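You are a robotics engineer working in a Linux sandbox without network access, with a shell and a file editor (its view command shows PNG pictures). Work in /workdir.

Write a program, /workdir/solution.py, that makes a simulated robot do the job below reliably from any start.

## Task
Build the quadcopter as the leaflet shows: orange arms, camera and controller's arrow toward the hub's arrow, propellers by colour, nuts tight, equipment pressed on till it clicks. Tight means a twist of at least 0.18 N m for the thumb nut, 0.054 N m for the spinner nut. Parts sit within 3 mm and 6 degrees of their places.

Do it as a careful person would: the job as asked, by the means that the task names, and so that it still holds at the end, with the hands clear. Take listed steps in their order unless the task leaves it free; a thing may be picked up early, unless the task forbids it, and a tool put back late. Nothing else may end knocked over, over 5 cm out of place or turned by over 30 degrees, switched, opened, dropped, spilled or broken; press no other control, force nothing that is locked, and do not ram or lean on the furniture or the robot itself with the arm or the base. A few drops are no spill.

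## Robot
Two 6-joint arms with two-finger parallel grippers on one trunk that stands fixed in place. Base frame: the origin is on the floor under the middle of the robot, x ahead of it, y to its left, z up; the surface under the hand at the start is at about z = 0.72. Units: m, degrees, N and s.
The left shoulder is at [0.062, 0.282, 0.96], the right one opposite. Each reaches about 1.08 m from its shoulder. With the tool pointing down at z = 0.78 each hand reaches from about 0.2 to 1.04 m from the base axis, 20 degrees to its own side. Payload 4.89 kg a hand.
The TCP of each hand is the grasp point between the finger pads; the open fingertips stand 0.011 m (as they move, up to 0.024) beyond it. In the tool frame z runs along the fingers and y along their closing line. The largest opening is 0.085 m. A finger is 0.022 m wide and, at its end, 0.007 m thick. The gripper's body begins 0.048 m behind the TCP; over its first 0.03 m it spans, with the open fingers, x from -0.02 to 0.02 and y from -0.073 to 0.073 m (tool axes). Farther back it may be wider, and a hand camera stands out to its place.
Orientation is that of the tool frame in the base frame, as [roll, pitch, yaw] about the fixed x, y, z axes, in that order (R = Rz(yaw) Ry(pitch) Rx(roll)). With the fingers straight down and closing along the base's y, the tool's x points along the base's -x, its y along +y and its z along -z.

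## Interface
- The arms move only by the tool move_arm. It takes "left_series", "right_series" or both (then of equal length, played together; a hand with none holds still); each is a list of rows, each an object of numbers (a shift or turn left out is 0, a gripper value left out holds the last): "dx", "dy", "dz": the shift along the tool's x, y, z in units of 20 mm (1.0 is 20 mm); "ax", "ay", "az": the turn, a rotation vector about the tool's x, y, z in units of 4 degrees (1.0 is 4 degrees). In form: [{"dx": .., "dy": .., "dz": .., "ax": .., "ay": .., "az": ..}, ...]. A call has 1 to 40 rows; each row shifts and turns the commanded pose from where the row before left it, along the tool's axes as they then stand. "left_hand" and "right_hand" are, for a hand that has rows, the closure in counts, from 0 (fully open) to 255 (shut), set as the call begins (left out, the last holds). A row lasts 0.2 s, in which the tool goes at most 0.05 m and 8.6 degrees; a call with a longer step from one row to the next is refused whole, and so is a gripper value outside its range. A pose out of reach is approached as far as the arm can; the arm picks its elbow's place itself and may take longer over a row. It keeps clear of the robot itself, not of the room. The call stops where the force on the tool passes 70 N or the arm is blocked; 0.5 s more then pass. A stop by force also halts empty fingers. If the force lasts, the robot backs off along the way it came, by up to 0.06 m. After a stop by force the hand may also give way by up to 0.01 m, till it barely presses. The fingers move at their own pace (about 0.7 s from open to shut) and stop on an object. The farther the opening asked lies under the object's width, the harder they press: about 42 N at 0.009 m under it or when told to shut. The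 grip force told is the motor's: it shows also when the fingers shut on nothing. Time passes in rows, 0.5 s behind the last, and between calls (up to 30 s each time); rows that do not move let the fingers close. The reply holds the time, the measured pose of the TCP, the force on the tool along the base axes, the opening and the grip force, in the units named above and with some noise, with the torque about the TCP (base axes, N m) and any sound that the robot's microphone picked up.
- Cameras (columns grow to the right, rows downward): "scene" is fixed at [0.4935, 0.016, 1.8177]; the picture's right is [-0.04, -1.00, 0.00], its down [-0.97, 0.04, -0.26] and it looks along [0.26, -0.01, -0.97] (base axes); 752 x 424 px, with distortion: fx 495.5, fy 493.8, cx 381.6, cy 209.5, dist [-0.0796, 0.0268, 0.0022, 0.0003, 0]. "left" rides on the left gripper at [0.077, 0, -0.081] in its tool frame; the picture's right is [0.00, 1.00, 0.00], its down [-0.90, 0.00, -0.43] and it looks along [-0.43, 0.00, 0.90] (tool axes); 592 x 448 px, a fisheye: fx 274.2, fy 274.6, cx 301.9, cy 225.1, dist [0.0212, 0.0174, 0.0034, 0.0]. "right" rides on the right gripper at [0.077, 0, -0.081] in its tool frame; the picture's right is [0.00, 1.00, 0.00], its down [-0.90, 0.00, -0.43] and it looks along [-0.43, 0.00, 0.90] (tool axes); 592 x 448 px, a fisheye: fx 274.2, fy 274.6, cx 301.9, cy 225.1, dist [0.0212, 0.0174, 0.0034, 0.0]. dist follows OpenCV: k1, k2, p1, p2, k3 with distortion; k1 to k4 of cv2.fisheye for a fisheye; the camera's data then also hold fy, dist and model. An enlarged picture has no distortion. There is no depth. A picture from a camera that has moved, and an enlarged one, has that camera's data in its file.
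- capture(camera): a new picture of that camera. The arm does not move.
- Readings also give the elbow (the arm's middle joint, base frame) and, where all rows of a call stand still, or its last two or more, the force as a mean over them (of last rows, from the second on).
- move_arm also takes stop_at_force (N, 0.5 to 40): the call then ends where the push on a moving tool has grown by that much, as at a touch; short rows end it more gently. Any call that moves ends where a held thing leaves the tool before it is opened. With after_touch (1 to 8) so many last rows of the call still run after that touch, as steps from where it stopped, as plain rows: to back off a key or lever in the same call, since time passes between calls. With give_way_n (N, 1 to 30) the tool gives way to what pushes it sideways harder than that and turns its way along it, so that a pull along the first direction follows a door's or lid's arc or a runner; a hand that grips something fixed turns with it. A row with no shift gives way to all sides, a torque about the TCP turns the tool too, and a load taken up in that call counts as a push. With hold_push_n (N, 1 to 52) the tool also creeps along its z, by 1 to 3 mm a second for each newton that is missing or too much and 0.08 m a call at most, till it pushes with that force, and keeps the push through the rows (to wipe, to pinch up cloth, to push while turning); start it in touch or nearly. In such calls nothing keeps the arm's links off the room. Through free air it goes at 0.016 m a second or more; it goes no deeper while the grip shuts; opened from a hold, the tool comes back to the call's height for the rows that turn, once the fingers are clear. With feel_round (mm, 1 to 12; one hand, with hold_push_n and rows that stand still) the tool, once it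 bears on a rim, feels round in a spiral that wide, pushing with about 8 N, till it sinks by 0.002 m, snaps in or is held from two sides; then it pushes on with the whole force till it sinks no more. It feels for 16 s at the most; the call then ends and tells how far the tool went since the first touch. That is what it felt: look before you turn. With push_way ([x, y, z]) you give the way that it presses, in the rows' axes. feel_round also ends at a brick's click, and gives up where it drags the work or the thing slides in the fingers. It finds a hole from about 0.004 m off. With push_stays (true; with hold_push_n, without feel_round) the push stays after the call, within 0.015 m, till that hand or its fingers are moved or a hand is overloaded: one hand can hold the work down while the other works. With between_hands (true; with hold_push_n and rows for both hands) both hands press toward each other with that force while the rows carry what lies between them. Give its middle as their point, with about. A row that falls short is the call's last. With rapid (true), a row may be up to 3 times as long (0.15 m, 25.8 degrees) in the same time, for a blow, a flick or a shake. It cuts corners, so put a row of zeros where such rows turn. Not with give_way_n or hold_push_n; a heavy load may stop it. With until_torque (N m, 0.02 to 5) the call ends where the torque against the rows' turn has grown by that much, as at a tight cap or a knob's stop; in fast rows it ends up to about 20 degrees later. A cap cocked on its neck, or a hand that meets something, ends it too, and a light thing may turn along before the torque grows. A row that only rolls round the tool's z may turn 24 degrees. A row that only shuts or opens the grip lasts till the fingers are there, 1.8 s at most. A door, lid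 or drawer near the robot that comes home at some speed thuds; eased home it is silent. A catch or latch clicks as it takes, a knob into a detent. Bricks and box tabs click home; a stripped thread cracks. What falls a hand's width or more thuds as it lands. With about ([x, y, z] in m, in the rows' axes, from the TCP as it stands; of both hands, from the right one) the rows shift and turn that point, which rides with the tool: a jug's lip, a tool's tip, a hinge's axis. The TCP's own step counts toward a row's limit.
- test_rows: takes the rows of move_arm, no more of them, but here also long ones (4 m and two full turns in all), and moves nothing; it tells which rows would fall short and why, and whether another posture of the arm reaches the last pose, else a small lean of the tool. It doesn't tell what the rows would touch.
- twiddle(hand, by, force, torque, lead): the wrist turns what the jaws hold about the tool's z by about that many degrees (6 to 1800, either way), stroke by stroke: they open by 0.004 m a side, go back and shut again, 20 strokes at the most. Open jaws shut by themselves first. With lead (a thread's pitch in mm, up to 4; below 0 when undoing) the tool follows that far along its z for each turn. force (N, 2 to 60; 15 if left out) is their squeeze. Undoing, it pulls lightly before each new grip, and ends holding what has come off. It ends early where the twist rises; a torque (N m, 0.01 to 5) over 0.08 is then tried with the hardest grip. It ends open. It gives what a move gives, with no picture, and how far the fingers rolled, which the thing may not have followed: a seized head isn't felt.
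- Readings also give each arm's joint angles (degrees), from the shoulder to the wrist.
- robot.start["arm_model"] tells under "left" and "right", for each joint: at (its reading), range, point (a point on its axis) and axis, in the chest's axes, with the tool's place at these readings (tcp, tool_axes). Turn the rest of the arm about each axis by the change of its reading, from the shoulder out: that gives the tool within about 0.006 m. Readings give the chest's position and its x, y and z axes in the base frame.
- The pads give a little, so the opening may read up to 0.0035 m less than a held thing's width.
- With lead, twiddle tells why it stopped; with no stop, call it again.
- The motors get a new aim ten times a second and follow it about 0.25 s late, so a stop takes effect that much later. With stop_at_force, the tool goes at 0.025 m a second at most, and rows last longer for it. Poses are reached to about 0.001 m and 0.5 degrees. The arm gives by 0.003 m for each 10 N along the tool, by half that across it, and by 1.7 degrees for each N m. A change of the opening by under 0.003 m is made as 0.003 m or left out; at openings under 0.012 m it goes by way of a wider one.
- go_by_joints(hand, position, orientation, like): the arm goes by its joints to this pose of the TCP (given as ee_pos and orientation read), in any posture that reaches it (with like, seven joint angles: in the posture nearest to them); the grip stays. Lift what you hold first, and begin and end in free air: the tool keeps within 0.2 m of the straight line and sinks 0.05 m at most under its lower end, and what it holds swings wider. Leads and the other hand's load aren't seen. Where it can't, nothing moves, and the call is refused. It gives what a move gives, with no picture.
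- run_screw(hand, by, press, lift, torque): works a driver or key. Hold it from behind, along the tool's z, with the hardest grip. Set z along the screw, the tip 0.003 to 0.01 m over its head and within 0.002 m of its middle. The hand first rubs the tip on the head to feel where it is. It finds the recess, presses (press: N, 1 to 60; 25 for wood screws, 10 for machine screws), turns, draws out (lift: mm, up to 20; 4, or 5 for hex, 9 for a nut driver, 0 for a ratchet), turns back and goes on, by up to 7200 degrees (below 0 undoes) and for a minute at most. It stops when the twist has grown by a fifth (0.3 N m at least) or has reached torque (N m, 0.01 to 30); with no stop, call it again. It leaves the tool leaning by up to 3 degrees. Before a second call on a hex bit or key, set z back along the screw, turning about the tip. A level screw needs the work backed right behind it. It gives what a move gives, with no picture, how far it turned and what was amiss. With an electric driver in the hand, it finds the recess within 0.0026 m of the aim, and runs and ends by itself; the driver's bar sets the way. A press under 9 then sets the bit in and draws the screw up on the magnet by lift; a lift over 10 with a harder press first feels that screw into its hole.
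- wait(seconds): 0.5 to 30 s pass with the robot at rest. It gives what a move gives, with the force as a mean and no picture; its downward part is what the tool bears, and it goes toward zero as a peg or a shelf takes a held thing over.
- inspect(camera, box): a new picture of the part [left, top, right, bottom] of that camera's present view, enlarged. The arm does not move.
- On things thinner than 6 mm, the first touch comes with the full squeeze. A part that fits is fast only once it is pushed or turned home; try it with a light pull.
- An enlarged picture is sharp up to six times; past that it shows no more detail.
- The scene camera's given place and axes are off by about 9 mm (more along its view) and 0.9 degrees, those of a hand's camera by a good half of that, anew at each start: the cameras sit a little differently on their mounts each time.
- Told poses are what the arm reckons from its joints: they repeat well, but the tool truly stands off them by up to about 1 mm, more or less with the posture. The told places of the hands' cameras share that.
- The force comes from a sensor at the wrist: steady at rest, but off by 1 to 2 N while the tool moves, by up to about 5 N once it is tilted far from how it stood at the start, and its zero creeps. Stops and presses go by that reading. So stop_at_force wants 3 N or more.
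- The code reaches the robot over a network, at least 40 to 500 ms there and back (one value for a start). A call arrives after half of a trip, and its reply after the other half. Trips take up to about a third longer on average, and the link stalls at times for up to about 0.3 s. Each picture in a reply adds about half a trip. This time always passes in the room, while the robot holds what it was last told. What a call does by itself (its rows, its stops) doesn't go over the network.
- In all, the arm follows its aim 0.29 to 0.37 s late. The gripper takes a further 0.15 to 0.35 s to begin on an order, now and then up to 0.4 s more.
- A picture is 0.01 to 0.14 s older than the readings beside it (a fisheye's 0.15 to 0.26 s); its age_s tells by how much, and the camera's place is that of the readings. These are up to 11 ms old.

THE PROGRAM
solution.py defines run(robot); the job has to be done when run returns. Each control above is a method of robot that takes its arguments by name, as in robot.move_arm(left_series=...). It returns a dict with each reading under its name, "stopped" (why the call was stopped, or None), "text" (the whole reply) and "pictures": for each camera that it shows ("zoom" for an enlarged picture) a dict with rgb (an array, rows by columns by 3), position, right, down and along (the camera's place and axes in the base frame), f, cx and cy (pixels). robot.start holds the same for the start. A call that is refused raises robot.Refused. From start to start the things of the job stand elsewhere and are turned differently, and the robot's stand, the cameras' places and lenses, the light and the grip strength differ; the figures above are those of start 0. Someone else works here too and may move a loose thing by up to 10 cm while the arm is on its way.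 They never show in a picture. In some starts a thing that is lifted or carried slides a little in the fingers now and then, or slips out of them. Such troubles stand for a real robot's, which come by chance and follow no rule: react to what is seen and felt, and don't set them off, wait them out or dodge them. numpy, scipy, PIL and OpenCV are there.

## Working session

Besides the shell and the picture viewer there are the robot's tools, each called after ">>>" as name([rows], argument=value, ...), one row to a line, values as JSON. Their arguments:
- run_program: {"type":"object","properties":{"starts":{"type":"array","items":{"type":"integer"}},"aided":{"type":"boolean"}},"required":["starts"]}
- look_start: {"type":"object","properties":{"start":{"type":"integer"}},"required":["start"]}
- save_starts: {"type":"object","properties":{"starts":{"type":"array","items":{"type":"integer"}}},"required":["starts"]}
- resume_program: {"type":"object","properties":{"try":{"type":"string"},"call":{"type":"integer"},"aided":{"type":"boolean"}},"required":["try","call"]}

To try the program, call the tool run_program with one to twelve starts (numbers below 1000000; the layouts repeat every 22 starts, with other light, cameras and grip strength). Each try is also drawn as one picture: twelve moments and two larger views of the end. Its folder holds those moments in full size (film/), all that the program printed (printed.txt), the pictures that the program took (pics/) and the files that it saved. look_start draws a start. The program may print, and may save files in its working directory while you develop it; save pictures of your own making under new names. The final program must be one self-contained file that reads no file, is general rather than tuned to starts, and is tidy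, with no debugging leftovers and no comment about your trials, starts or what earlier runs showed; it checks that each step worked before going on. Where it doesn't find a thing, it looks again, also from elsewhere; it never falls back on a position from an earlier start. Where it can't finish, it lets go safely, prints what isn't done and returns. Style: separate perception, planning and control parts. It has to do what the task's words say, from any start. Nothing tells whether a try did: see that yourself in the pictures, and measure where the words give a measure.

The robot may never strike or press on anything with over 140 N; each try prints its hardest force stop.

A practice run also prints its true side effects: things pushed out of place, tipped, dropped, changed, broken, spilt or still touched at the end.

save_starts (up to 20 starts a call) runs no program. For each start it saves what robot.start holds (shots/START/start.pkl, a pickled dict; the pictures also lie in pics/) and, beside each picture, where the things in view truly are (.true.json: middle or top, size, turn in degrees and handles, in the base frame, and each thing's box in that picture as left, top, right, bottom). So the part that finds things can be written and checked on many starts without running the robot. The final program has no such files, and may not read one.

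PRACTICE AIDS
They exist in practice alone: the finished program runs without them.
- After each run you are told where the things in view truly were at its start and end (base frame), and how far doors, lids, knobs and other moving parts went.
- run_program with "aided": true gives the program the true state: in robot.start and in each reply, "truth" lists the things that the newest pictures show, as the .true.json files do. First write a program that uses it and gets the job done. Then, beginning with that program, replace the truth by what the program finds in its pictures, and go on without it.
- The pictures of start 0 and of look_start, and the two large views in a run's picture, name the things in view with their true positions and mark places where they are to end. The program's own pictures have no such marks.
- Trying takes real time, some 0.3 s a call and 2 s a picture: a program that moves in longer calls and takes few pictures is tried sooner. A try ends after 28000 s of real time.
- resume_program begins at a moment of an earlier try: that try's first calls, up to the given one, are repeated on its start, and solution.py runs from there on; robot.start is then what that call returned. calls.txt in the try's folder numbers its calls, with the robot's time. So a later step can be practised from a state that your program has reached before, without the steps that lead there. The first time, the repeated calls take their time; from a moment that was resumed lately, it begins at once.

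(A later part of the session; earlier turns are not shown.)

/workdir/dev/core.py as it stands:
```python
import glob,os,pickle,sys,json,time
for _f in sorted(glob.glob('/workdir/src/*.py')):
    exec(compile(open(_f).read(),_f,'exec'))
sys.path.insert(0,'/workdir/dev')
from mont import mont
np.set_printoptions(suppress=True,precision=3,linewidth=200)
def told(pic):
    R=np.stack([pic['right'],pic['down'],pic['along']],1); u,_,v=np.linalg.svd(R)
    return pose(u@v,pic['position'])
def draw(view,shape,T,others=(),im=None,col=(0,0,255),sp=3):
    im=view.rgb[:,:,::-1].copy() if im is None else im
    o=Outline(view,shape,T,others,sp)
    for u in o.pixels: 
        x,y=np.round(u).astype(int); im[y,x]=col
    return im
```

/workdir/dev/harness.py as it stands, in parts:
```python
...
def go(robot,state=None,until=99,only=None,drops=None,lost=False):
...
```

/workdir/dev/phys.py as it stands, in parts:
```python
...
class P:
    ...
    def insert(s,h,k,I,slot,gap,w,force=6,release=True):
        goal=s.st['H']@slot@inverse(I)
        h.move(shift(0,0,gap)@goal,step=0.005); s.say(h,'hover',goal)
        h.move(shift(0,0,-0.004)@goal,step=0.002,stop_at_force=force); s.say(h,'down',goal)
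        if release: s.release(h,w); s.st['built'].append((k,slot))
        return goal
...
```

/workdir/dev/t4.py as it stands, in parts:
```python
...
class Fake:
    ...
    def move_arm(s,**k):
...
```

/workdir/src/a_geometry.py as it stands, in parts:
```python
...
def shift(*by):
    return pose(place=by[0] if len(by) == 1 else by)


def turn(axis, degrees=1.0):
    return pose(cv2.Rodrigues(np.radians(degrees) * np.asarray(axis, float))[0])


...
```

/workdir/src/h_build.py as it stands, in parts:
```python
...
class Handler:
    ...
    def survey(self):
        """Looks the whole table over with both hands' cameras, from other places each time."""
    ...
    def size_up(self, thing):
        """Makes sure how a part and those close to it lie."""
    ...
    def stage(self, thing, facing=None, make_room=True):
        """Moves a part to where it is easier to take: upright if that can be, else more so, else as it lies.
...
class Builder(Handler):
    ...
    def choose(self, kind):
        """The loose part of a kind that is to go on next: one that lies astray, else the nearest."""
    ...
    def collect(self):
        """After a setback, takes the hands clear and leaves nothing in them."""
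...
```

```bash
cd /workdir; cat > solution.py <<'E'
import sys; sys.path.insert(0,'/workdir/dev')
from harness import *
def only(b):
    b.survey(); t=b.choose(CANOPY); b.site=shift(0.51,-0.04,TABLE)@turn(Z,-90)
    for _ in range(4):
        try:
            b.collect()
            if b.lost: b.survey()
            t=b.choose(CANOPY); b.stage(t,-90); b.size_up(t); break
        except Setback as e: b.lost|=e.lost
def run(robot): go(robot,only=only)
E
grep -h -B5 "did not get" runs/02[2-8]*/log.txt | cut -c1-150 | head -60; grep -h "did not get" runs/027*/printed.txt; grep -h -A9 "steady" runs/028_start7[28]/log.txt | cut -c1-140
```

```text
 214  560   TAKE top deck left [-64.0 0.0 -1.0] lean 5/0 skew 0 open 64 to [470.4 -19.5 748.4] t0
 217  576    reach_for topdeck #55 q0.71 [-0.5 -0.1 -0.0] [0.0 0.0 -0.1] tr [-0.3 0.5 0.3] y-0 t5/5
 220  583    shut 47.9 F [0.0 -0.4 0.7]
 221  583    sight_grip topdeck #56 q0.70 [-0.4 -0.2 -0.8] [0.1 -0.6 -0.2] tr [-0.8 0.1 -1.1] y-0 t5/5
 222  586    STOPPED move_arm stopped in row 5 (left hand): the held thing left the tool; the commanded pose is now the measured one
 222  586 SETBACK the left hand did not get where it should True
--
 476 1342    reach_for mast #125 q0.54 [0.3 0.4 -0.0] [-0.0 -0.0 0.0] tr [-0.1 -0.3 -0.4] y0 t83/83
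 479 1350    shut 31.6 F [-0.1 0.3 -0.9]
 480 1350    sight_grip mast #126 q0.50 [-0.0 0.0 0.3] [0.2 0.1 0.0] tr [0.0 -0.3 -0.2] y0 t83/83
 483 1359    held #127 q0.53 [0.1 -0.0 -0.0] [-0.0 -0.2 -0.0] tr [0.1 0.2 -0.1] y0 t0/0 
 486 1366    lower from [-0.1 0.2 10.2] to [-0.1 0.2 0.4] touch F [-0.5 -2.1 0.9]
 488 1370 SETBACK the right hand did not get where it should False
--
 464 1218    reach_for mast #119 q0.49 [0.0 -0.3 0.0] [-0.0 0.0 -0.3] tr [0.1 -0.3 -0.4] y0 t83/83
 467 1225    shut 31.7 F [0.4 -0.5 0.1]
 468 1225    sight_grip mast #120 q0.38 [-0.0 0.1 0.3] [-0.3 0.2 0.2] tr [0.0 0.1 -0.2] y0 t83/83
 471 1235    held #121 q0.50 [0.8 0.1 0.2] [0.1 0.4 3.5] tr [0.2 -0.1 0.4] y0 t1/1 
 474 1241    lower from [0.4 0.2 10.2] to [-0.5 0.1 0.5] touch F [-1.2 -0.9 3.2]
 476 1244 SETBACK the left hand did not get where it should False
--
 977 2876    reach_for spinnernut #270 q0.19 [-3.7 -3.1 -0.0] [0.0 -0.0 2.8] tr -
 980 2883    shut 17.9 F [-0.2 -1.0 1.6]
 981 2883    sight_grip spinnernut #271 q0.18 [3.0 3.0 -0.0] [-0.1 0.1 -0.3] tr -
 984 2892    held #272 q0.24 [0.5 -0.2 2.1] [-1.3 -12.0 10.8] tr - SLID
 987 2898    lower from [-0.6 0.0 10.6] to [-0.6 0.0 8.1] touch F [-0.5 -0.7 2.6]
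 990 2904 SETBACK the left hand did not get where it should False
--
 430 1399    sight_anchors topdeck #101 q0.64 [0.3 -0.4 -0.3] [0.0 0.0 0.2] tr [-0.8 0.3 -0.3] y0 t0/0
 430 1399    sits camera #102 q0.67 [-0.0 0.1 0.1] [0.0 0.0 -0.1] tr [0.1 0.7 -0.2] y0 t0/0
 430 1399 DONE 7 h0 a-2 a-2 a0 a2 d0
 430 1399 STEP 8 battery cpu 164
 434 1414    STOPPED move_arm stopped in row 13 (right hand): the arm was blocked (forearm on something outside); the commanded pose is now the measur
 434 1414 SETBACK the right hand did not get where it should True
--
 436 1418    STOPPED move_arm stopped in row 3 (right hand): the arm was blocked (forearm on something outside); the commanded pose is now the measure
 459 1463    follow build #103 q0.54 [0.3 -1.3 -0.0] [-0.0 -0.0 0.8] 
 459 1463    follow build #104 q0.54 [-0.1 -0.1 0.0] [-0.0 -0.0 0.1] 
 459 1463    stock True missing [] cpu8
 463 1482    STOPPED move_arm stopped in row 2 (right hand): the arm was blocked (forearm on something outside); the commanded pose is now the measure
 463 1482 SETBACK the right hand did not get where it should True
--
 251  632    twiddle 2 720 [0.0 0.3 -2.0] F [-0.2 0.6 0.3] open 38.0
 252  633    steady ('[-90.9 0.0 13.9]', 'lean 45', 'roll -30') cpu0.5
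 255  643    sight_anchors topdeck #70 q0.55 [0.5 -0.4 1.4] [0.0 0.0 -1.3] tr [-0.2 -0.4 0.6] y-0 t0/0
 258  649    shut 48.1 F [-2.3 0.0 0.3]
 260  696    twiddle 2 720 [0.8 1.0 -2.2] F [-1.4 0.9 1.2] open 38.9
 261  698 SETBACK the right hand did not get where it should False
--
 739 1973    identify spinner nut #196 q0.07 at [674.2 -61.9 720.0] moved [-12.5 -12.0 -66.5] tr - cpu2
 739 1973   TAKE spinner nut left [0.0 0.0 1.5] lean 0/0 skew 0 open 34 to [720.0 -150.0 720.0] t0
 742 1998    reach_for spinnernut #197 q0.58 [-0.1 0.1 -0.0] [0.0 0.0 -3.1] tr -
 745 2005    shut 17.3 F [0.6 -0.2 1.7]
 746 2005    sight_grip spinnernut #198 q0.44 [-0.2 -0.1 -0.1] [-0.2 -0.3 -2.1] tr -
 748 2012 SETBACK the left hand did not get where it should False
Step 4: the right hand did not get where it should.
  45  113    steady ('[90.9 0.0 13.9]', 'lean 45', 'roll 60') cpu0.7
  45  113    steady ('[-90.9 0.0 13.9]', 'lean 45', 'roll -60') cpu0.8
  50  152    identify orange arm #3 q0.68 at [603.4 10.5 703.2] moved [-0.5 -1.7 1.2] tr [0.1 -0.6 -0.4] y-0 t11/11 cpu3
  50  152   TAKE orange arm left [62.0 0.0 19.0] lean 11/11 skew 0 open 34 to [480.4 -200.4 703.2] t11
  52  164    reach_for orangearm #4 q0.72 [0.1 0.3 -0.0] [0.0 -0.0 0.2] tr [0.1 -0.3 -0.4] y-0 t11/11
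  55  171    shut 18.1 F [0.1 0.4 0.4]
  56  171    sight_grip orangearm #5 q0.66 [-0.4 0.1 0.1] [0.5 0.0 0.2] tr [-0.7 -0.3 -0.3] y-0 t11/11
  59  177    held #6 q0.67 [-0.0 0.1 -0.1] [-0.0 0.0 0.1] tr [-0.5 -0.1 0.5] y-0 t10/10 
  62  184    lower from [-0.6 -0.2 10.2] to [0.6 -0.1 0.4] touch F [0.1 0.4 1.2]
  68  198    identify hub #7 q0.48 at [737.6 -3.6 720.0] moved [0.5 -0.4 0.1] tr [-0.4 0.4 0.5] y-0 t0/0 cpu2
  68  198   TAKE hub left [0.0 0.0 30.0] lean 0/0 skew 0 open 22 to [600.0 40.0 720.0] t0
--
 234  658    steady ('[90.9 0.0 13.9]', 'lean 45', 'roll 30') cpu0.7
 237  667    sight_anchors topdeck #68 q0.52 [1.0 -0.1 0.5] [-0.0 0.1 -2.3] tr [0.3 0.1 0.2] y-0 t0/0
 240  674    shut 48.1 F [0.3 -1.7 0.6]
 242  730    twiddle 2 720 [-0.7 1.4 -0.5] F [-0.1 0.0 0.6] open 37.2
 244  799    twiddle 2 720 [-0.2 0.5 -1.0] F [0.2 0.1 0.6] open 36.5
 246  814    STOPPED twiddle the twist at the wrist rose to the torque asked for
 246  814    twiddle 2 0 [0.4 0.3 0.2] F [0.5 -0.1 0.4] open 37.2
 253  831    sight_anchors topdeck #69 q0.68 [0.5 0.8 -0.7] [0.1 0.0 0.0] tr [0.4 -0.2 -0.5] y0 t0/0
 253  831    sits thumbnut #70 q0.68 [-0.6 0.6 -0.1] [-0.1 -0.1 -3.2] tr [-0.1 0.4 -0.1] y0 t0/0
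 253  831 DONE 6 h-2 a-1 a-1 a0 a0 d0
--
  46  116    steady ('[-90.9 0.0 13.9]', 'lean 45', 'roll 60') cpu0.9
  46  116    steady ('[90.9 0.0 13.9]', 'lean 45', 'roll -60') cpu0.7
  50  149    identify hub #3 q0.38 at [875.0 -120.0 720.0] moved [1.0 0.2 0.1] tr [1.0 0.0 0.5] y1 t0/0 cpu2
  50  149   TAKE hub right [0.0 0.0 30.0] lean 0/0 skew 0 open 22 to [590.0 0.0 720.0] t0
  52  159    reach_for hub #4 q0.61 [-0.1 0.1 0.0] [0.0 0.0 -0.0] tr [0.9 0.2 0.5] y1 t0/0
  55  166    shut 5.6 F [-0.2 0.2 0.3]
  56  166    sight_grip hub #5 q0.61 [-0.1 -0.1 0.6] [-0.0 -0.2 -0.1] tr [0.7 0.2 1.1] y1 t0/0
  59  174    held #6 q0.66 [0.0 0.0 -0.0] [-0.1 0.0 -0.0] tr [0.6 0.5 0.5] y0 t0/0 
  62  180    lower from [-0.5 -0.4 10.3] to [0.3 0.6 0.4] touch F [0.1 -0.4 -0.9]
  68  192    identify hub #7 q0.51 at [590.1 0.4 720.0] moved [0.1 0.4 0.0] tr [1.1 0.4 0.5] y0 t0/0 cpu2
  68  192 DONE 0 h0
--
 236  667    steady ('[-90.9 0.0 13.9]', 'lean 45', 'roll 30') cpu0.8
 239  674    sight_anchors topdeck #68 q0.51 [-0.7 -0.4 0.6] [0.1 -0.1 -1.4] tr [0.8 -0.0 0.6] y0 t0/0
 242  681    shut 48.0 F [0.6 -0.3 0.1]
 244  735    twiddle 2 720 [-1.2 -0.9 -2.1] F [0.1 0.6 -0.3] open 38.0
 246  789    twiddle 2 720 [-0.9 -0.6 -2.0] F [0.1 0.4 -0.2] open 36.0
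 248  808    STOPPED twiddle the twist at the wrist rose to the torque asked for
 248  808    twiddle 2 60 [-0.9 -0.3 -0.1] F [0.4 0.6 0.0] open 36.0
 255  825    sight_anchors topdeck #69 q0.68 [-0.9 0.1 -0.5] [-0.0 0.1 0.3] tr [0.2 0.0 0.1] y0 t0/0
 255  825    sits thumbnut #70 q0.65 [0.5 -0.3 -0.2] [-0.1 -0.0 -0.1] tr [-0.4 -0.3 0.4] y0 t0/0
 255  825 DONE 6 h0 a0 a0 a0 a-2 d1
```

>>> run_program(starts=[21,43], aided=true)

```text
start 21: the program ran to its end; ended at 169 s after 67 calls; force stops 0; side effects: none; picture: runs/032_start21/film.png
truly, at the start (base frame, m): quadcopter hub middle [0.834, 0.02, 0.743], turned -146.0 degrees; motor arm middle [0.618, 0.174, 0.748], turned -22.0 degrees; motor arm middle [0.5, 0.254, 0.748], turned 69.0 degrees; motor arm middle [0.691, 0.294, 0.748], turned 83.0 degrees; motor arm middle [0.616, 0.446, 0.748], turned -60.0 degrees; top deck middle [0.945, 0.379, 0.731], turned 100.0 degrees; small propeller middle [0.822, -0.172, 0.725], turned 10.0 degrees; small propeller middle [0.81, -0.303, 0.725], turned -8.0 degrees; small propeller middle [0.641, -0.145, 0.725], turned 21.0 degrees; small propeller middle [0.815, -0.401, 0.725], turned 87.0 degrees; thumb nut middle [0.897, 0.131, 0.726], turned 104.0 degrees; flight controller middle [0.904, -0.101, 0.727], turned 8.0 degrees; small battery middle [0.71, 0.01, 0.731], turned 167.0 degrees; nose camera middle [1.012, -0.373, 0.731], turned 83.0 degrees; snap canopy middle [1.077, -0.436, 0.734], turned -178.0 degrees; compass mast middle [0.798, -0.118, 0.734], turned -71.0 degrees
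truly, at the end (base frame, m): quadcopter hub middle [0.834, 0.02, 0.743], turned -146.0 degrees; motor arm middle [0.618, 0.174, 0.748], turned -22.0 degrees; motor arm middle [0.5, 0.254, 0.748], turned 69.0 degrees; motor arm middle [0.691, 0.294, 0.748], turned 83.0 degrees; motor arm middle [0.616, 0.446, 0.748], turned -60.0 degrees; top deck middle [0.945, 0.379, 0.731], turned 100.0 degrees; small propeller middle [0.822, -0.172, 0.725], turned 10.0 degrees; small propeller middle [0.81, -0.303, 0.725], turned -8.0 degrees; small propeller middle [0.641, -0.145, 0.725], turned 21.0 degrees; small propeller middle [0.815, -0.401, 0.725], turned 87.0 degrees; thumb nut middle [0.897, 0.131, 0.726], turned 104.0 degrees; flight controller middle [0.904, -0.101, 0.727], turned 8.0 degrees; small battery middle [0.71, 0.01, 0.731], turned 167.0 degrees; nose camera middle [1.012, -0.373, 0.731], turned 83.0 degrees; snap canopy middle [0.623, -0.295, 0.734], turned 177.0 degrees; compass mast middle [0.798, -0.118, 0.734], turned -71.0 degrees

start 43: the program ran to its end; ended at 174 s after 68 calls; force stops 0; side effects: none; picture: runs/032_start43/film.png
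truly, at the start (base frame, m): quadcopter hub middle [0.834, 0.02, 0.743], turned -146.0 degrees; motor arm middle [0.618, 0.174, 0.748], turned -22.0 degrees; motor arm middle [0.5, 0.254, 0.748], turned 69.0 degrees; motor arm middle [0.691, 0.294, 0.748], turned 83.0 degrees; motor arm middle [0.616, 0.446, 0.748], turned -60.0 degrees; top deck middle [0.945, 0.379, 0.731], turned 100.0 degrees; small propeller middle [0.822, -0.172, 0.725], turned 10.0 degrees; small propeller middle [0.81, -0.303, 0.725], turned -8.0 degrees; small propeller middle [0.641, -0.145, 0.725], turned 21.0 degrees; small propeller middle [0.815, -0.401, 0.725], turned 87.0 degrees; thumb nut middle [0.897, 0.131, 0.726], turned 104.0 degrees; flight controller middle [0.904, -0.101, 0.727], turned 8.0 degrees; small battery middle [0.71, 0.01, 0.731], turned 167.0 degrees; nose camera middle [1.012, -0.373, 0.731], turned 83.0 degrees; snap canopy middle [1.077, -0.436, 0.734], turned -178.0 degrees; compass mast middle [0.798, -0.118, 0.734], turned -71.0 degrees
truly, at the end (base frame, m): quadcopter hub middle [0.834, 0.02, 0.743], turned -146.0 degrees; motor arm middle [0.618, 0.174, 0.748], turned -22.0 degrees; motor arm middle [0.5, 0.254, 0.748], turned 69.0 degrees; motor arm middle [0.691, 0.294, 0.748], turned 83.0 degrees; motor arm middle [0.616, 0.446, 0.748], turned -60.0 degrees; top deck middle [0.945, 0.379, 0.731], turned 100.0 degrees; small propeller middle [0.822, -0.172, 0.725], turned 10.0 degrees; small propeller middle [0.81, -0.303, 0.725], turned -8.0 degrees; small propeller middle [0.641, -0.145, 0.725], turned 21.0 degrees; small propeller middle [0.815, -0.401, 0.725], turned 87.0 degrees; thumb nut middle [0.897, 0.131, 0.726], turned 104.0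 degrees; flight controller middle [0.904, -0.101, 0.727], turned 8.0 degrees; small battery middle [0.71, 0.01, 0.731], turned 167.0 degrees; nose camera middle [1.012, -0.373, 0.731], turned 83.0 degrees; snap canopy middle [0.617, -0.301, 0.734], turned 166.0 degrees; compass mast middle [0.798, -0.118, 0.734], turned -71.0 degrees
```

```bash
cd /workdir; cat runs/032_start*/log.txt | cut -c1-170
```

```text
  24   31    stock True missing [] cpu14
  34   69    mount 5 [2.9 -2.0 -9.9] [0.0 0.0 -0.2] q0.68 tr [-0.2 0.4 0.2] y0 t0/0
  45  104    mount 5 [2.1 1.3 -0.9] [-0.6 0.3 -0.2] q0.67 tr [-0.3 -0.3 0.3] y0 t0/0
  45  104    stock True missing [] cpu11
  49  126    identify canopy #3 q0.53 at [1076.4 -436.5 720.0] moved [1.7 1.7 0.0] tr [-0.6 -0.5 0.1] y-0 t0/0 cpu2
  49  126   TAKE canopy right [4.9 -0.0 13.5] lean 45/45 skew 38 7 open 83 to [620.0 -290.0 720.0] t0
  51  136    reach_for canopy #4 q0.52 [0.1 -0.2 -0.0] [0.0 -0.0 0.2] tr [-0.4 -0.7 0.1] y0 t0/0
  54  143    shut 45.9 F [1.3 -1.7 -0.9]
  55  143    sight_grip canopy #5 q0.25 [2.2 -2.6 0.0] [0.1 0.0 -2.1] tr [-1.0 2.5 0.3] y3 t7/0
  58  150    held #6 q0.19 [0.5 0.0 2.4] [-0.0 5.2 -2.1] tr [0.5 3.3 -2.4] y5 t5/7 SLID
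  61  155    lower from [0.0 -0.5 10.3] to [0.5 -0.8 2.7] touch F [2.2 -3.3 -2.1]
  67  168    identify canopy #7 q0.70 at [622.5 -295.1 720.0] moved [2.5 -5.1 0.0] tr [-0.5 -0.1 0.1] y-1 t0/0 cpu1
  67  168 END cpu 40 mem 414 MB
  24   33    stock True missing [] cpu13
  34   72    mount 5 [-4.6 2.5 -8.3] [-0.0 0.1 0.0] q0.65 tr [-0.2 0.2 0.8] y0 t0/0
  45  107    mount 5 [-1.7 3.8 2.3] [-0.2 0.0 -0.1] q0.62 tr [-0.1 0.0 0.5] y0 t0/0
  45  107    stock True missing [] cpu11
  49  130    identify canopy #3 q0.63 at [1076.8 -436.3 720.0] moved [1.0 1.0 0.0] tr [-0.2 -0.3 0.1] y0 t0/0 cpu2
  49  130   TAKE canopy right [-4.9 0.0 13.5] lean 45/45 skew 38 7 open 83 to [620.0 -290.0 720.0] t0
  51  140    reach_for canopy #4 q0.52 [0.6 -0.4 -0.0] [-0.0 -0.0 0.1] tr [0.4 -0.8 0.1] y0 t0/0
  54  147    shut 46.8 F [1.3 0.9 4.9]
  55  147    sight_grip canopy #5 q0.18 [2.0 1.9 0.0] [0.0 0.2 4.4] tr [-1.9 9.4 4.7] y14 t7/0
  59  155    held #6 q0.29 [0.5 0.6 -0.1] [0.5 0.2 -2.3] tr [6.0 10.0 3.9] y15 t0/7 
  62  160    lower from [0.2 0.0 9.6] to [0.6 -0.4 6.8] touch F [1.5 -0.7 0.7]
  68  174    identify canopy #7 q0.69 at [616.4 -300.6 720.0] moved [-3.6 -10.6 0.0] tr [-0.6 0.4 0.1] y-0 t0/0 cpu2
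  68  174 END cpu 40 mem 427 MB
```

```bash
cd /workdir; cat > solution.py <<'E'
def run(robot):
    def show(r):
        print({k:r[k] for k in ('time','right_ee_pos','right_orientation','right_joint angles','left_ee_pos','left_orientation','right_width','stopped')})
    show(robot.start); print(robot.start['text'][:900])
    for _ in range(2):
        r=robot.move_arm(right_series=[{},{},{}]); show(r)
    print(r['text'][:600])
E
sed -n 45,100p src/a_geometry.py
```

```text
def carry(T, points):
    return np.asarray(points) @ T[:3, :3].T + T[:3, 3]


def unit(v):
    return v / np.maximum(np.linalg.norm(v, axis=-1, keepdims=True), 1e-12)


def length(v):
    return float(np.linalg.norm(v))


def rotation_vector(T):
    return Rotation.from_matrix(T[:3, :3]).as_rotvec(degrees=True)


def angle_between(a, b):
    return float(np.degrees(np.arccos(np.clip(unit(a) @ unit(b), -1, 1))))


def bearing(v):
    return float(np.degrees(np.arctan2(v[1], v[0])))


def wrap(degrees, period=360.0):
    return (degrees + period / 2) % period - period / 2


def about(point, T):
    """The motion T, with its turn taken about a point."""
    return shift(point) @ T @ shift(-np.asarray(point))


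def nudge(step):
    """A small motion from a shift and a rotation vector in radians."""
    return pose(cv2.Rodrigues(np.asarray(step[3:6], float))[0], step[:3])


def swing(a, b):
    """The least turn that takes direction a to direction b."""
    axis = np.cross(a, b)
    if length(axis) < 1e-9:
        axis = np.cross(a, X if abs(unit(a)[0]) < 0.9 else Y)
    return turn(unit(axis), angle_between(a, b))


def is_near(A, B, distance, degrees):
    return length(A[:3, 3] - B[:3, 3]) < distance and length(rotation_vector(inverse(A) @ B)) < degrees


def between(A, B, share):
    T = A @ turn(rotation_vector(inverse(A) @ B), share)
    T[:3, 3] = A[:3, 3] + share * (B[:3, 3] - A[:3, 3])
    return T
```

>>> resume_program(try="030_start91", call=205)

```text
start 91: the program ran to its end; ended at 623 s after 2 calls; force stops 0; side effects: quad deck is still touched; picture: runs/033_start91/film.png
truly, at the start (base frame, m): quadcopter hub middle [0.785, -0.181, 0.743], turned 85.0 degrees; motor arm middle [0.663, -0.134, 0.748], turned 104.0 degrees; motor arm middle [0.656, 0.149, 0.755], turned -157.0 degrees; motor arm middle [0.679, 0.094, 0.755], turned -157.0 degrees; motor arm middle [0.632, 0.204, 0.755], turned -157.0 degrees; top deck middle [0.876, 0.24, 0.736], turned 9.0 degrees; small propeller middle [0.673, -0.335, 0.725], turned 32.0 degrees; small propeller middle [0.697, -0.458, 0.725], turned 4.0 degrees; small propeller middle [0.691, -0.42, 0.725], turned 0.0 degrees; small propeller middle [0.643, -0.552, 0.725], turned 19.0 degrees; thumb nut middle [0.826, 0.021, 0.726], turned 6.0 degrees; flight controller middle [0.878, -0.365, 0.727], turned 72.0 degrees; small battery middle [0.865, -0.302, 0.731], turned -111.0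 degrees; nose camera middle [0.953, -0.471, 0.731], turned 173.0 degrees; snap canopy middle [0.884, -0.587, 0.734], turned -61.0 degrees; compass mast middle [0.814, -0.464, 0.734], turned 49.0 degrees
truly, at the end (base frame, m): quadcopter hub middle [0.471, -0.02, 0.743], turned 0.0 degrees; motor arm middle [0.526, -0.076, 0.755], turned -46.0 degrees; motor arm middle [0.415, -0.075, 0.755], turned -135.0 degrees; motor arm middle [0.415, 0.035, 0.755], turned 136.0 degrees; motor arm middle [0.526, 0.035, 0.755], turned 46.0 degrees; top deck middle [0.471, -0.014, 0.757], turned 1.0 degrees; small propeller middle [0.673, -0.335, 0.725], turned 32.0 degrees; small propeller middle [0.697, -0.458, 0.725], turned 4.0 degrees; small propeller middle [0.691, -0.42, 0.725], turned 0.0 degrees; small propeller middle [0.643, -0.552, 0.725], turned 19.0 degrees; thumb nut middle [0.471, -0.02, 0.761], turned 25.0 degrees; flight controller middle [0.878, -0.365, 0.727], turned 72.0 degrees; small battery middle [0.865, -0.302, 0.731], turned -111.0 degrees; nose camera middle [0.953, -0.471, 0.731], turned 173.0 degrees; snap canopy middle [0.884, -0.587, 0.734], turned -61.0 degrees; compass mast middle [0.814, -0.464, 0.734], turned 49.0 degrees
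{'time': 619.9, 'right_ee_pos': [0.4718, -0.0198, 0.7832], 'right_orientation': [-179.5, 0.9, 58.2], 'right_joint angles': [30.7, 29.9, 0.0, 110.3, 139.2, 90.0, 152.5], 'left_ee_pos': [0.4687, 0.0712, 0.7624], 'left_orientation': [179.7, 44.4, 91.0], 'right_width': 0.0384, 'stopped': None}
time: 619.9
left_ee_pos: [0.4687, 0.0712, 0.7624]
left_orientation: [179.7, 44.4, 91.0]
left_ft_force: [1.5, 1.2, -1.5]
left_mean force: [1.29, 1.23, -1.55]
left_ft_torque: [-0.29, 0.13, -0.13]
left_width: 0.048
left_grasp_force: 33.2
left_joint angles: [6.3, 35.3, 0.0, 133.4, 176.2, 46.1, -79.6]
left_elbow: [0.304, 0.3861, 1.3071]
right_ee_pos: [0.4718, -0.0198, 0.7832]
right_orientation: [-179.5, 0.9, 58.2]
right_ft_force: [0.1, 0.5, -0.1]
right_mean force: [-0.09, 0.28, -0.18]
right_ft_torque: [-0.09, 0.02, -0.01]
right_width: 0.0384
right_grasp_force: 0.0
right_joint angles: [30.7, 29.9, 0.0, 110.3, 139.2, 90.0, 152.5]
right_elbow: [0.2389, -0.3061, 1.3279]
chest position: [0.0, -0.0002, 0.9601]
chest axes: [[1.0, 0.0, 0.0], [0.0, 1.0, 0.0], [0.0, 0.0, 1.0]]
fingers rolled: 720.0
strokes: 5
{'time': 621.2, 'right_ee_pos': [0.4718, -0.0198, 0.7832], 'right_orientation': [-179.5, 0.9, 58.2], 'right_joint angles': [30.7, 29.9, 0.0, 110.3, 139.2, 90.0, 152.5], 'left_ee_pos': [0.4687, 0.0712, 0.7624], 'left_orientation': [179.7, 44.4, 91.0], 'right_width': 0.0384, 'stopped': None}
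{'time': 622.5, 'right_ee_pos': [0.4718, -0.0198, 0.7832], 'right_orientation': [-179.5, 0.9, 58.2], 'right_joint angles': [30.7, 29.9, 0.0, 110.3, 139.2, 90.0, 152.5], 'left_ee_pos': [0.4687, 0.0712, 0.7624], 'left_orientation': [179.7, 44.4, 91.0], 'right_width': 0.0384, 'stopped': None}
time: 622.5
left_ee_pos: [0.4687, 0.0712, 0.7624]
left_orientation: [179.7, 44.4, 91.0]
left_ft_force: [1.2, 1.0, -1.6]
left_mean force: [1.28, 1.26, -1.61]
left_ft_torque: [-0.29, 0.1, -0.11]
left_width: 0.048
left_grasp_force: 34.2
left_joint angles: [6.3, 35.3, 0.0, 133.4, 176.2, 46.1, -79.6]
left_elbow: [0.304, 0.3861, 1.3071]
right_ee_pos: [0.4718, -0.0198, 0.7832]
right_orientation: [-179.5, 0.9, 58.2]
right_ft_force: [0.0, 0.4, 0.0]
right_mean force: [-0.09, 0.34, -0.15]
right_ft_torque: [-0.07, 0.01, -0.02]
right_width: 0.0384
right_grasp_force: 0.0
right_joint angles: [30.7, 29.9, 0.0
```

```bash
cd /workdir; python3 dev/lint.py | grep -v "unused local"; wc -l src/*.py; grep -n "def run_down" -A60 src/*.py | head -120
```

```text
unused globals ['colour', 'run']
unused members []
foreign attrs Refused T accumulate all any append argmax argmin as_matrix as_rotvec astype at capture choice copy default_rng det equations get inspect inv items join max mean min move_arm neighbors norm outer partition permutation query ravel remove repeat reshape round simplices sort splitlines start startswith sum transpose uniform values x
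2732 lines; over 120: 0 max 120
   240 src/a_geometry.py
   108 src/b_parts.py
   167 src/bb_kinds.py
   300 src/c_view.py
   381 src/d_find.py
    83 src/da_stray.py
   193 src/dd_bench.py
    74 src/e_linkage.py
   456 src/f_plan.py
   155 src/g_hand.py
   574 src/h_build.py
  2731 total
src/h_build.py:478:    def run_down(self, hand, nut, turns):
src/h_build.py-479-        """Turns the nut between a hand's fingers on, till it is tight or has made so many turns."""
src/h_build.py-480-        thread, start, gap = nut.kind.thread, hand.pose, nut.gap
src/h_build.py-481-        turned, stiff = 0.0, 0
src/h_build.py-482-        while nut.gap and turned < turns and stiff < 3:
src/h_build.py-483-            turned += max(hand.twiddle(2, thread), 0.03)
src/h_build.py-484-            ended, left = hand.stopped, max(gap - turned * thread.pitch, 0.01 * MM)
src/h_build.py-485-            if hand.opening < 0.8 * nut.kind.pinches[0].width:
src/h_build.py-486-                self.bench.take_out(nut)
src/h_build.py-487-                raise Setback(f'the {nut.kind.name} is no longer between the fingers', lost=True)
src/h_build.py-488-            nut.pose, nut.gap = shift(0, 0, left - nut.gap) @ nut.pose, left
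src/h_build.py-489-            hand.move(shift(0, 0, left - gap) @ start)
src/h_build.py-490-            stiff += bool(ended)
src/h_build.py-491-            if ended and left < thread.travel / 4 and ('torque asked' in ended or stiff == 3):
src/h_build.py-492-                nut.gap, nut.examined = 0.0, True
src/h_build.py-493-
src/h_build.py-494-    def tighten(self, hand, nut):
src/h_build.py-495-        """Tightens a nut that has caught its thread.  One that will not be tightened is undone again."""
src/h_build.py-496-        thread = nut.kind.thread
src/h_build.py-497-        with self.deck_held(hand, nut):
src/h_build.py-498-            self.run_down(hand, nut, nut.gap / thread.pitch + 3)
src/h_build.py-499-            if not nut.gap:
src/h_build.py-500-                return
src/h_build.py-501-            hold = Hold(nut, inverse(hand.pose) @ nut.pose, nut.kind.pinches[0].width)
src/h_build.py-502-            nut.gap = min(nut.gap + hand.twiddle(-5, thread) * thread.pitch, thread.travel)
src/h_build.py-503-            if hand.opening < hold.width + 2 * MM:
src/h_build.py-504-                self.bench.take_out(nut)
src/h_build.py-505-                hand.hold = hold
src/h_build.py-506-                hand.move(shift(0, 0, LIFT) @ hand.pose, step=5 * MM)
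src/h_build.py-507-        raise Setback(f'the {nut.kind.name} did not run down its thread', lost=True)
src/h_build.py-508-
src/h_build.py-509-    def return_to(self, nut):
src/h_build.py-510-        """Finishes a nut that was left loose on its thread."""
src/h_build.py-511-        transfer, nut.examined = self.plan_grip(nut), False
src/h_build.py-512-        if not transfer:
src/h_build.py-513-            raise Setback(f'there is no way to take the {nut.kind.name}', lost=True)
src/h_build.py-514-        hand, self.lost = self.reach_for(nut, transfer)[0], True
src/h_build.py-515-        self.tighten(hand, nut)
src/h_build.py-516-        self.leave(hand, nut)
src/h_build.py-517-
src/h_build.py-518-    def collect(self):
src/h_build.py-519-        """After a setback, takes the hands clear and leaves nothing in them."""
src/h_build.py-520-        for hand in self.hands.values():
src/h_build.py-521-            if self.lost or hand.hold:
src/h_build.py-522-                hand.retreat()
src/h_build.py-523-        for hand in self.hands.values():
src/h_build.py-524-            if hand.hold:
src/h_build.py-525-                self.put_away(self.engage(hand.side))
src/h_build.py-526-
src/h_build.py-527-    def uncover(self, kind):
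src/h_build.py-528-        """Draws the build aside, since a part that is nowhere to be seen may lie under the deck."""
src/h_build.py-529-        self.misses = 0
src/h_build.py-530-        self.slide_build(Thing(kind, self.bench.built[0].pose))
src/h_build.py-531-        self.lost = True
src/h_build.py-532-
src/h_build.py-533-    def do(self, step):
src/h_build.py-534-        """Does one step of the leaflet and checks it."""
src/h_build.py-535-        self.collect()
src/h_build.py-536-        if self.misses > 3 and step.number > 3:
src/h_build.py-537-            self.uncover(step.kind)
src/h_build.py-538-        if self.lost:
```

```bash
cd /workdir; cat src/g_hand.py; grep -n "def plan_line\|def rows\|def between\|def steps" -A22 src/a_geometry.py src/e_linkage.py | head -80
```

```text
# ======================================================================================
# Control: one hand with its camera
# ======================================================================================

HIGH = TABLE + 0.16
BRISK, GENTLE = 45 * MM, 15 * MM


class Setback(Exception):
    """Something did not go as planned.  lost: what is known of the bench no longer holds."""

    def __init__(self, what, lost=False):
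        super().__init__(what)
        self.lost = lost


@dataclasses.dataclass
class Hold:
    """A held thing, its pose in the tool frame, and its width between the pads."""
    thing: Thing
    pose: np.ndarray
    width: float


class Hand:
    def __init__(self, robot, side):
        self.robot, self.side, self.linkage = robot, side, Linkage(robot.start, side)
        self.home = shift(0.45, 0.42 if side == 'left' else -0.42, 1.0) @ DOWN
        self.lens = View(robot.start['pictures'][side], np.eye(4), np.eye(4))
        self.mount, self.hold = CAMERA_MOUNT, None
        self.read(robot.start)

    def read(self, reply):
        def value(name):
            return np.array(reply[f'{self.side}_{name}'], float)

        self.pose = pose(Rotation.from_euler('xyz', value('orientation'), degrees=True).as_matrix(), value('ee_pos'))
        self.force, self.joints = value('ft_force'), np.delete(value('joint angles'), 2)
        self.opening, self.stopped, self.text = float(value('width')), reply['stopped'], reply['text']

    def told(self, name):
        """What the last reply's text says under a name."""
        return ' '.join(line.partition(':')[2] for line in self.text.splitlines() if line.startswith(name))

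    def play(self, rows, opening=None, **options):
        if opening is not None and not self.hold:
            options[f'{self.side}_hand'] = int(np.clip(round(255 * (1 - opening / WIDEST)), 0, 255))
        for k in range(0, len(rows), 40):
            self.read(self.robot.move_arm(**{f'{self.side}_series': rows[k:k + 40]}, **options))
            if self.hold and self.opening < 0.45 * self.hold.width:
                name, self.hold = self.hold.thing.kind.name, None
                raise Setback(f'the {name} slipped out of the fingers', lost=True)
            if self.stopped:
                break

    def rows(self, goals, step):
        """Rows that lead in straight legs from the present pose through the goals."""
        rows, at = [], self.pose
        for goal in goals:
            gap = inverse(at) @ goal
            count = int(np.ceil(max(length(gap[:3, 3]) / step, length(rotation_vector(gap)) / 8, 1e-6)))
            poses = [between(at, goal, k / count) for k in range(count + 1)]
            for A, B in zip(poses, poses[1:]):
                values = np.r_[(inverse(A) @ B)[:3, 3] / 0.02, rotation_vector(inverse(A) @ B) / 4]
                rows.append(dict(zip(('dx', 'dy', 'dz', 'ax', 'ay', 'az'), map(float, values))))
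            at = goal
        return rows + [{}] * 2

    def is_at(self, goal):
        return is_near(self.pose, goal, 4 * MM, 3)

    def move(self, *goals, step=BRISK, opening=None):
        self.play(self.rows(goals, step), opening)
        if not self.stopped and not self.is_at(goals[-1]) and is_near(self.pose, goals[-1], 15 * MM, 30):
            self.play(self.rows(goals[-1:], 5 * MM))
        if self.stopped or not self.is_at(goals[-1]):
            raise Setback(f'the {self.side} hand did not get where it should', lost=bool(self.stopped))

    def follow(self, path, opening=None):
        """Runs along a path of close poses: in long rows where it is straight, in short ones at its ends.

        A round part is carried gently: if it slipped out at speed, it would roll off the table.
        """
        kept, step = [self.pose], GENTLE if self.hold and not self.hold.thing.kind.fold else BRISK
        for k, (T, following) in enumerate(zip(path, path[1:])):
            gap = inverse(kept[-1]) @ following
            bend = angle_between(T[:3, 3] - kept[-1][:3, 3], following[:3, 3] - T[:3, 3])
            too_long = length(gap[:3, 3]) > BRISK or length(rotation_vector(gap)) > 8
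            if not 1 < k < len(path) - 4 or bend > 10 or too_long:
                kept.append(T)
        self.move(*kept[1:], path[-1], step=step, opening=opening)

    def feel(self, goal, step=2 * MM, force=5):
        """Moves toward a pose until it touches something.  Gives how far short of it the hand stopped."""
        self.play(self.rows([goal], step), stop_at_force=force)
        return length(self.pose[:3, 3] - goal[:3, 3])

    def lower(self, goal):
        """Goes down onto a pose and a little beyond, until it touches.  Gives the height over the pose."""
        self.feel(shift(0, 0, -4 * MM) @ goal)
        return self.pose[2, 3] - goal[2, 3]

    def press(self, limit):
        """Pushes along the fingers till a click is heard or a force is reached, then eases off.  Tells of the click."""
        start, rest, pushed, clicked = self.pose, self.force, 0.0, False
        while not clicked and (rest - self.force) @ start[:3, 2] < limit and pushed < (limit / 2 + 3) * MM:
            self.play([dict(dz=MM / 0.02), {}, {}])
            pushed += MM
            clicked = any(sound in self.told('heard') for sound in ('snap', 'click'))
        self.play([dict(dz=((inverse(start) @ self.pose)[2, 3] - pushed) / 0.02), {}])
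        return clicked

    def twiddle(self, turns, thread):
        """Turns what is between the jaws by some turns, or until it is tight.  Gives how many it has made."""
        self.read(self.robot.twiddle(hand=self.side, by=360 * turns, force=15, torque=thread.torque,
                                     lead=float(np.sign(turns) * thread.pitch / MM)))
        return abs(float(self.told('fingers rolled') or 0)) / 360

    def set_fingers(self, opening):
        self.play([{}] * 4, opening)

    def release(self):
        width, self.hold = self.hold.width, None
        self.set_fingers(width + RELEASE_OPENING)

    def back_off(self):
        self.move(backed(self.pose, 20 * MM), backed(self.pose, LOOK_BACK), step=GENTLE)

    def retreat(self):
        """Goes up and clear of the bench, without relying on what is known of it."""
        if self.pose[2, 3] < HIGH - 5 * MM:
            self.set_fingers(self.opening + RELEASE_OPENING)
            out = self.pose if self.hold else backed(self.pose, 25 * MM)
            self.play(self.rows([out, shift(0, 0, HIGH - out[2, 3]) @ out], GENTLE))

    @property
    def body(self):
        return finger_shape(round(self.opening / MM)), self.pose

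    def view(self, reply):
        return View(next(iter(reply['pictures'].values())), self.pose, self.mount, [self.body])

    def look_round(self):
        return self.view(self.robot.capture(camera=self.side))

    def look_at(self, centres, radius):
        """An enlarged picture that holds balls of a radius round some points."""
        centres = carry(inverse(self.pose @ self.mount), np.reshape(centres, (-1, 3)))
        pixels = self.lens.project(np.vstack([centres + radius * way for way in (X, -X, Y, -Y)]))
        middle = np.clip((pixels.min(0) + pixels.max(0)) / 2, 60, self.lens.size - 60)
        half = np.clip(np.ptp(pixels, axis=0).max() / 2, 30, 190)
        box = np.r_[np.maximum(middle - half, 0), np.minimum(middle + half, self.lens.size)]
        return self.view(self.robot.inspect(camera=self.side, box=[int(edge) for edge in box]))
src/a_geometry.py:96:def between(A, B, share):
src/a_geometry.py-97-    T = A @ turn(rotation_vector(inverse(A) @ B), share)
src/a_geometry.py-98-    T[:3, 3] = A[:3, 3] + share * (B[:3, 3] - A[:3, 3])
src/a_geometry.py-99-    return T
src/a_geometry.py-100-
src/a_geometry.py-101-
src/a_geometry.py-102-# ======================================================================================
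src/a_geometry.py-103-# Shapes: every part is a union of convex, coloured solids
src/a_geometry.py-104-# ======================================================================================
src/a_geometry.py-105-
src/a_geometry.py-106-COLOURS = dict(table=(133, 175, 175), dark=(70, 70, 76), black=(25, 25, 28), steel=(175, 178, 182),
src/a_geometry.py-107-               grey=(200, 200, 205), white=(245, 245, 245), orange=(250, 130, 50),
src/a_geometry.py-108-               yellow=(240, 215, 45), brass=(190, 165, 40), red=(215, 45, 45),
src/a_geometry.py-109-               blue=(35, 95, 205), purple=(120, 60, 185), green=(60, 160, 80), wood=(230, 185, 115),
src/a_geometry.py-110-               chrome=(175, 178, 182))
src/a_geometry.py-111-COLOUR = {name: i for i, name in enumerate(COLOURS)}
src/a_geometry.py-112-MIRRORED = np.array([COLOUR['table'], COLOUR['steel'], COLOUR['white']])
src/a_geometry.py-113-
src/a_geometry.py-114-
src/a_geometry.py-115-class Solid:
src/a_geometry.py-116-    def __init__(self, points, colour):
src/a_geometry.py-117-        self.points, self.colour = np.asarray(points, float), colour
src/a_geometry.py-118-        hull = ConvexHull(self.points)
```

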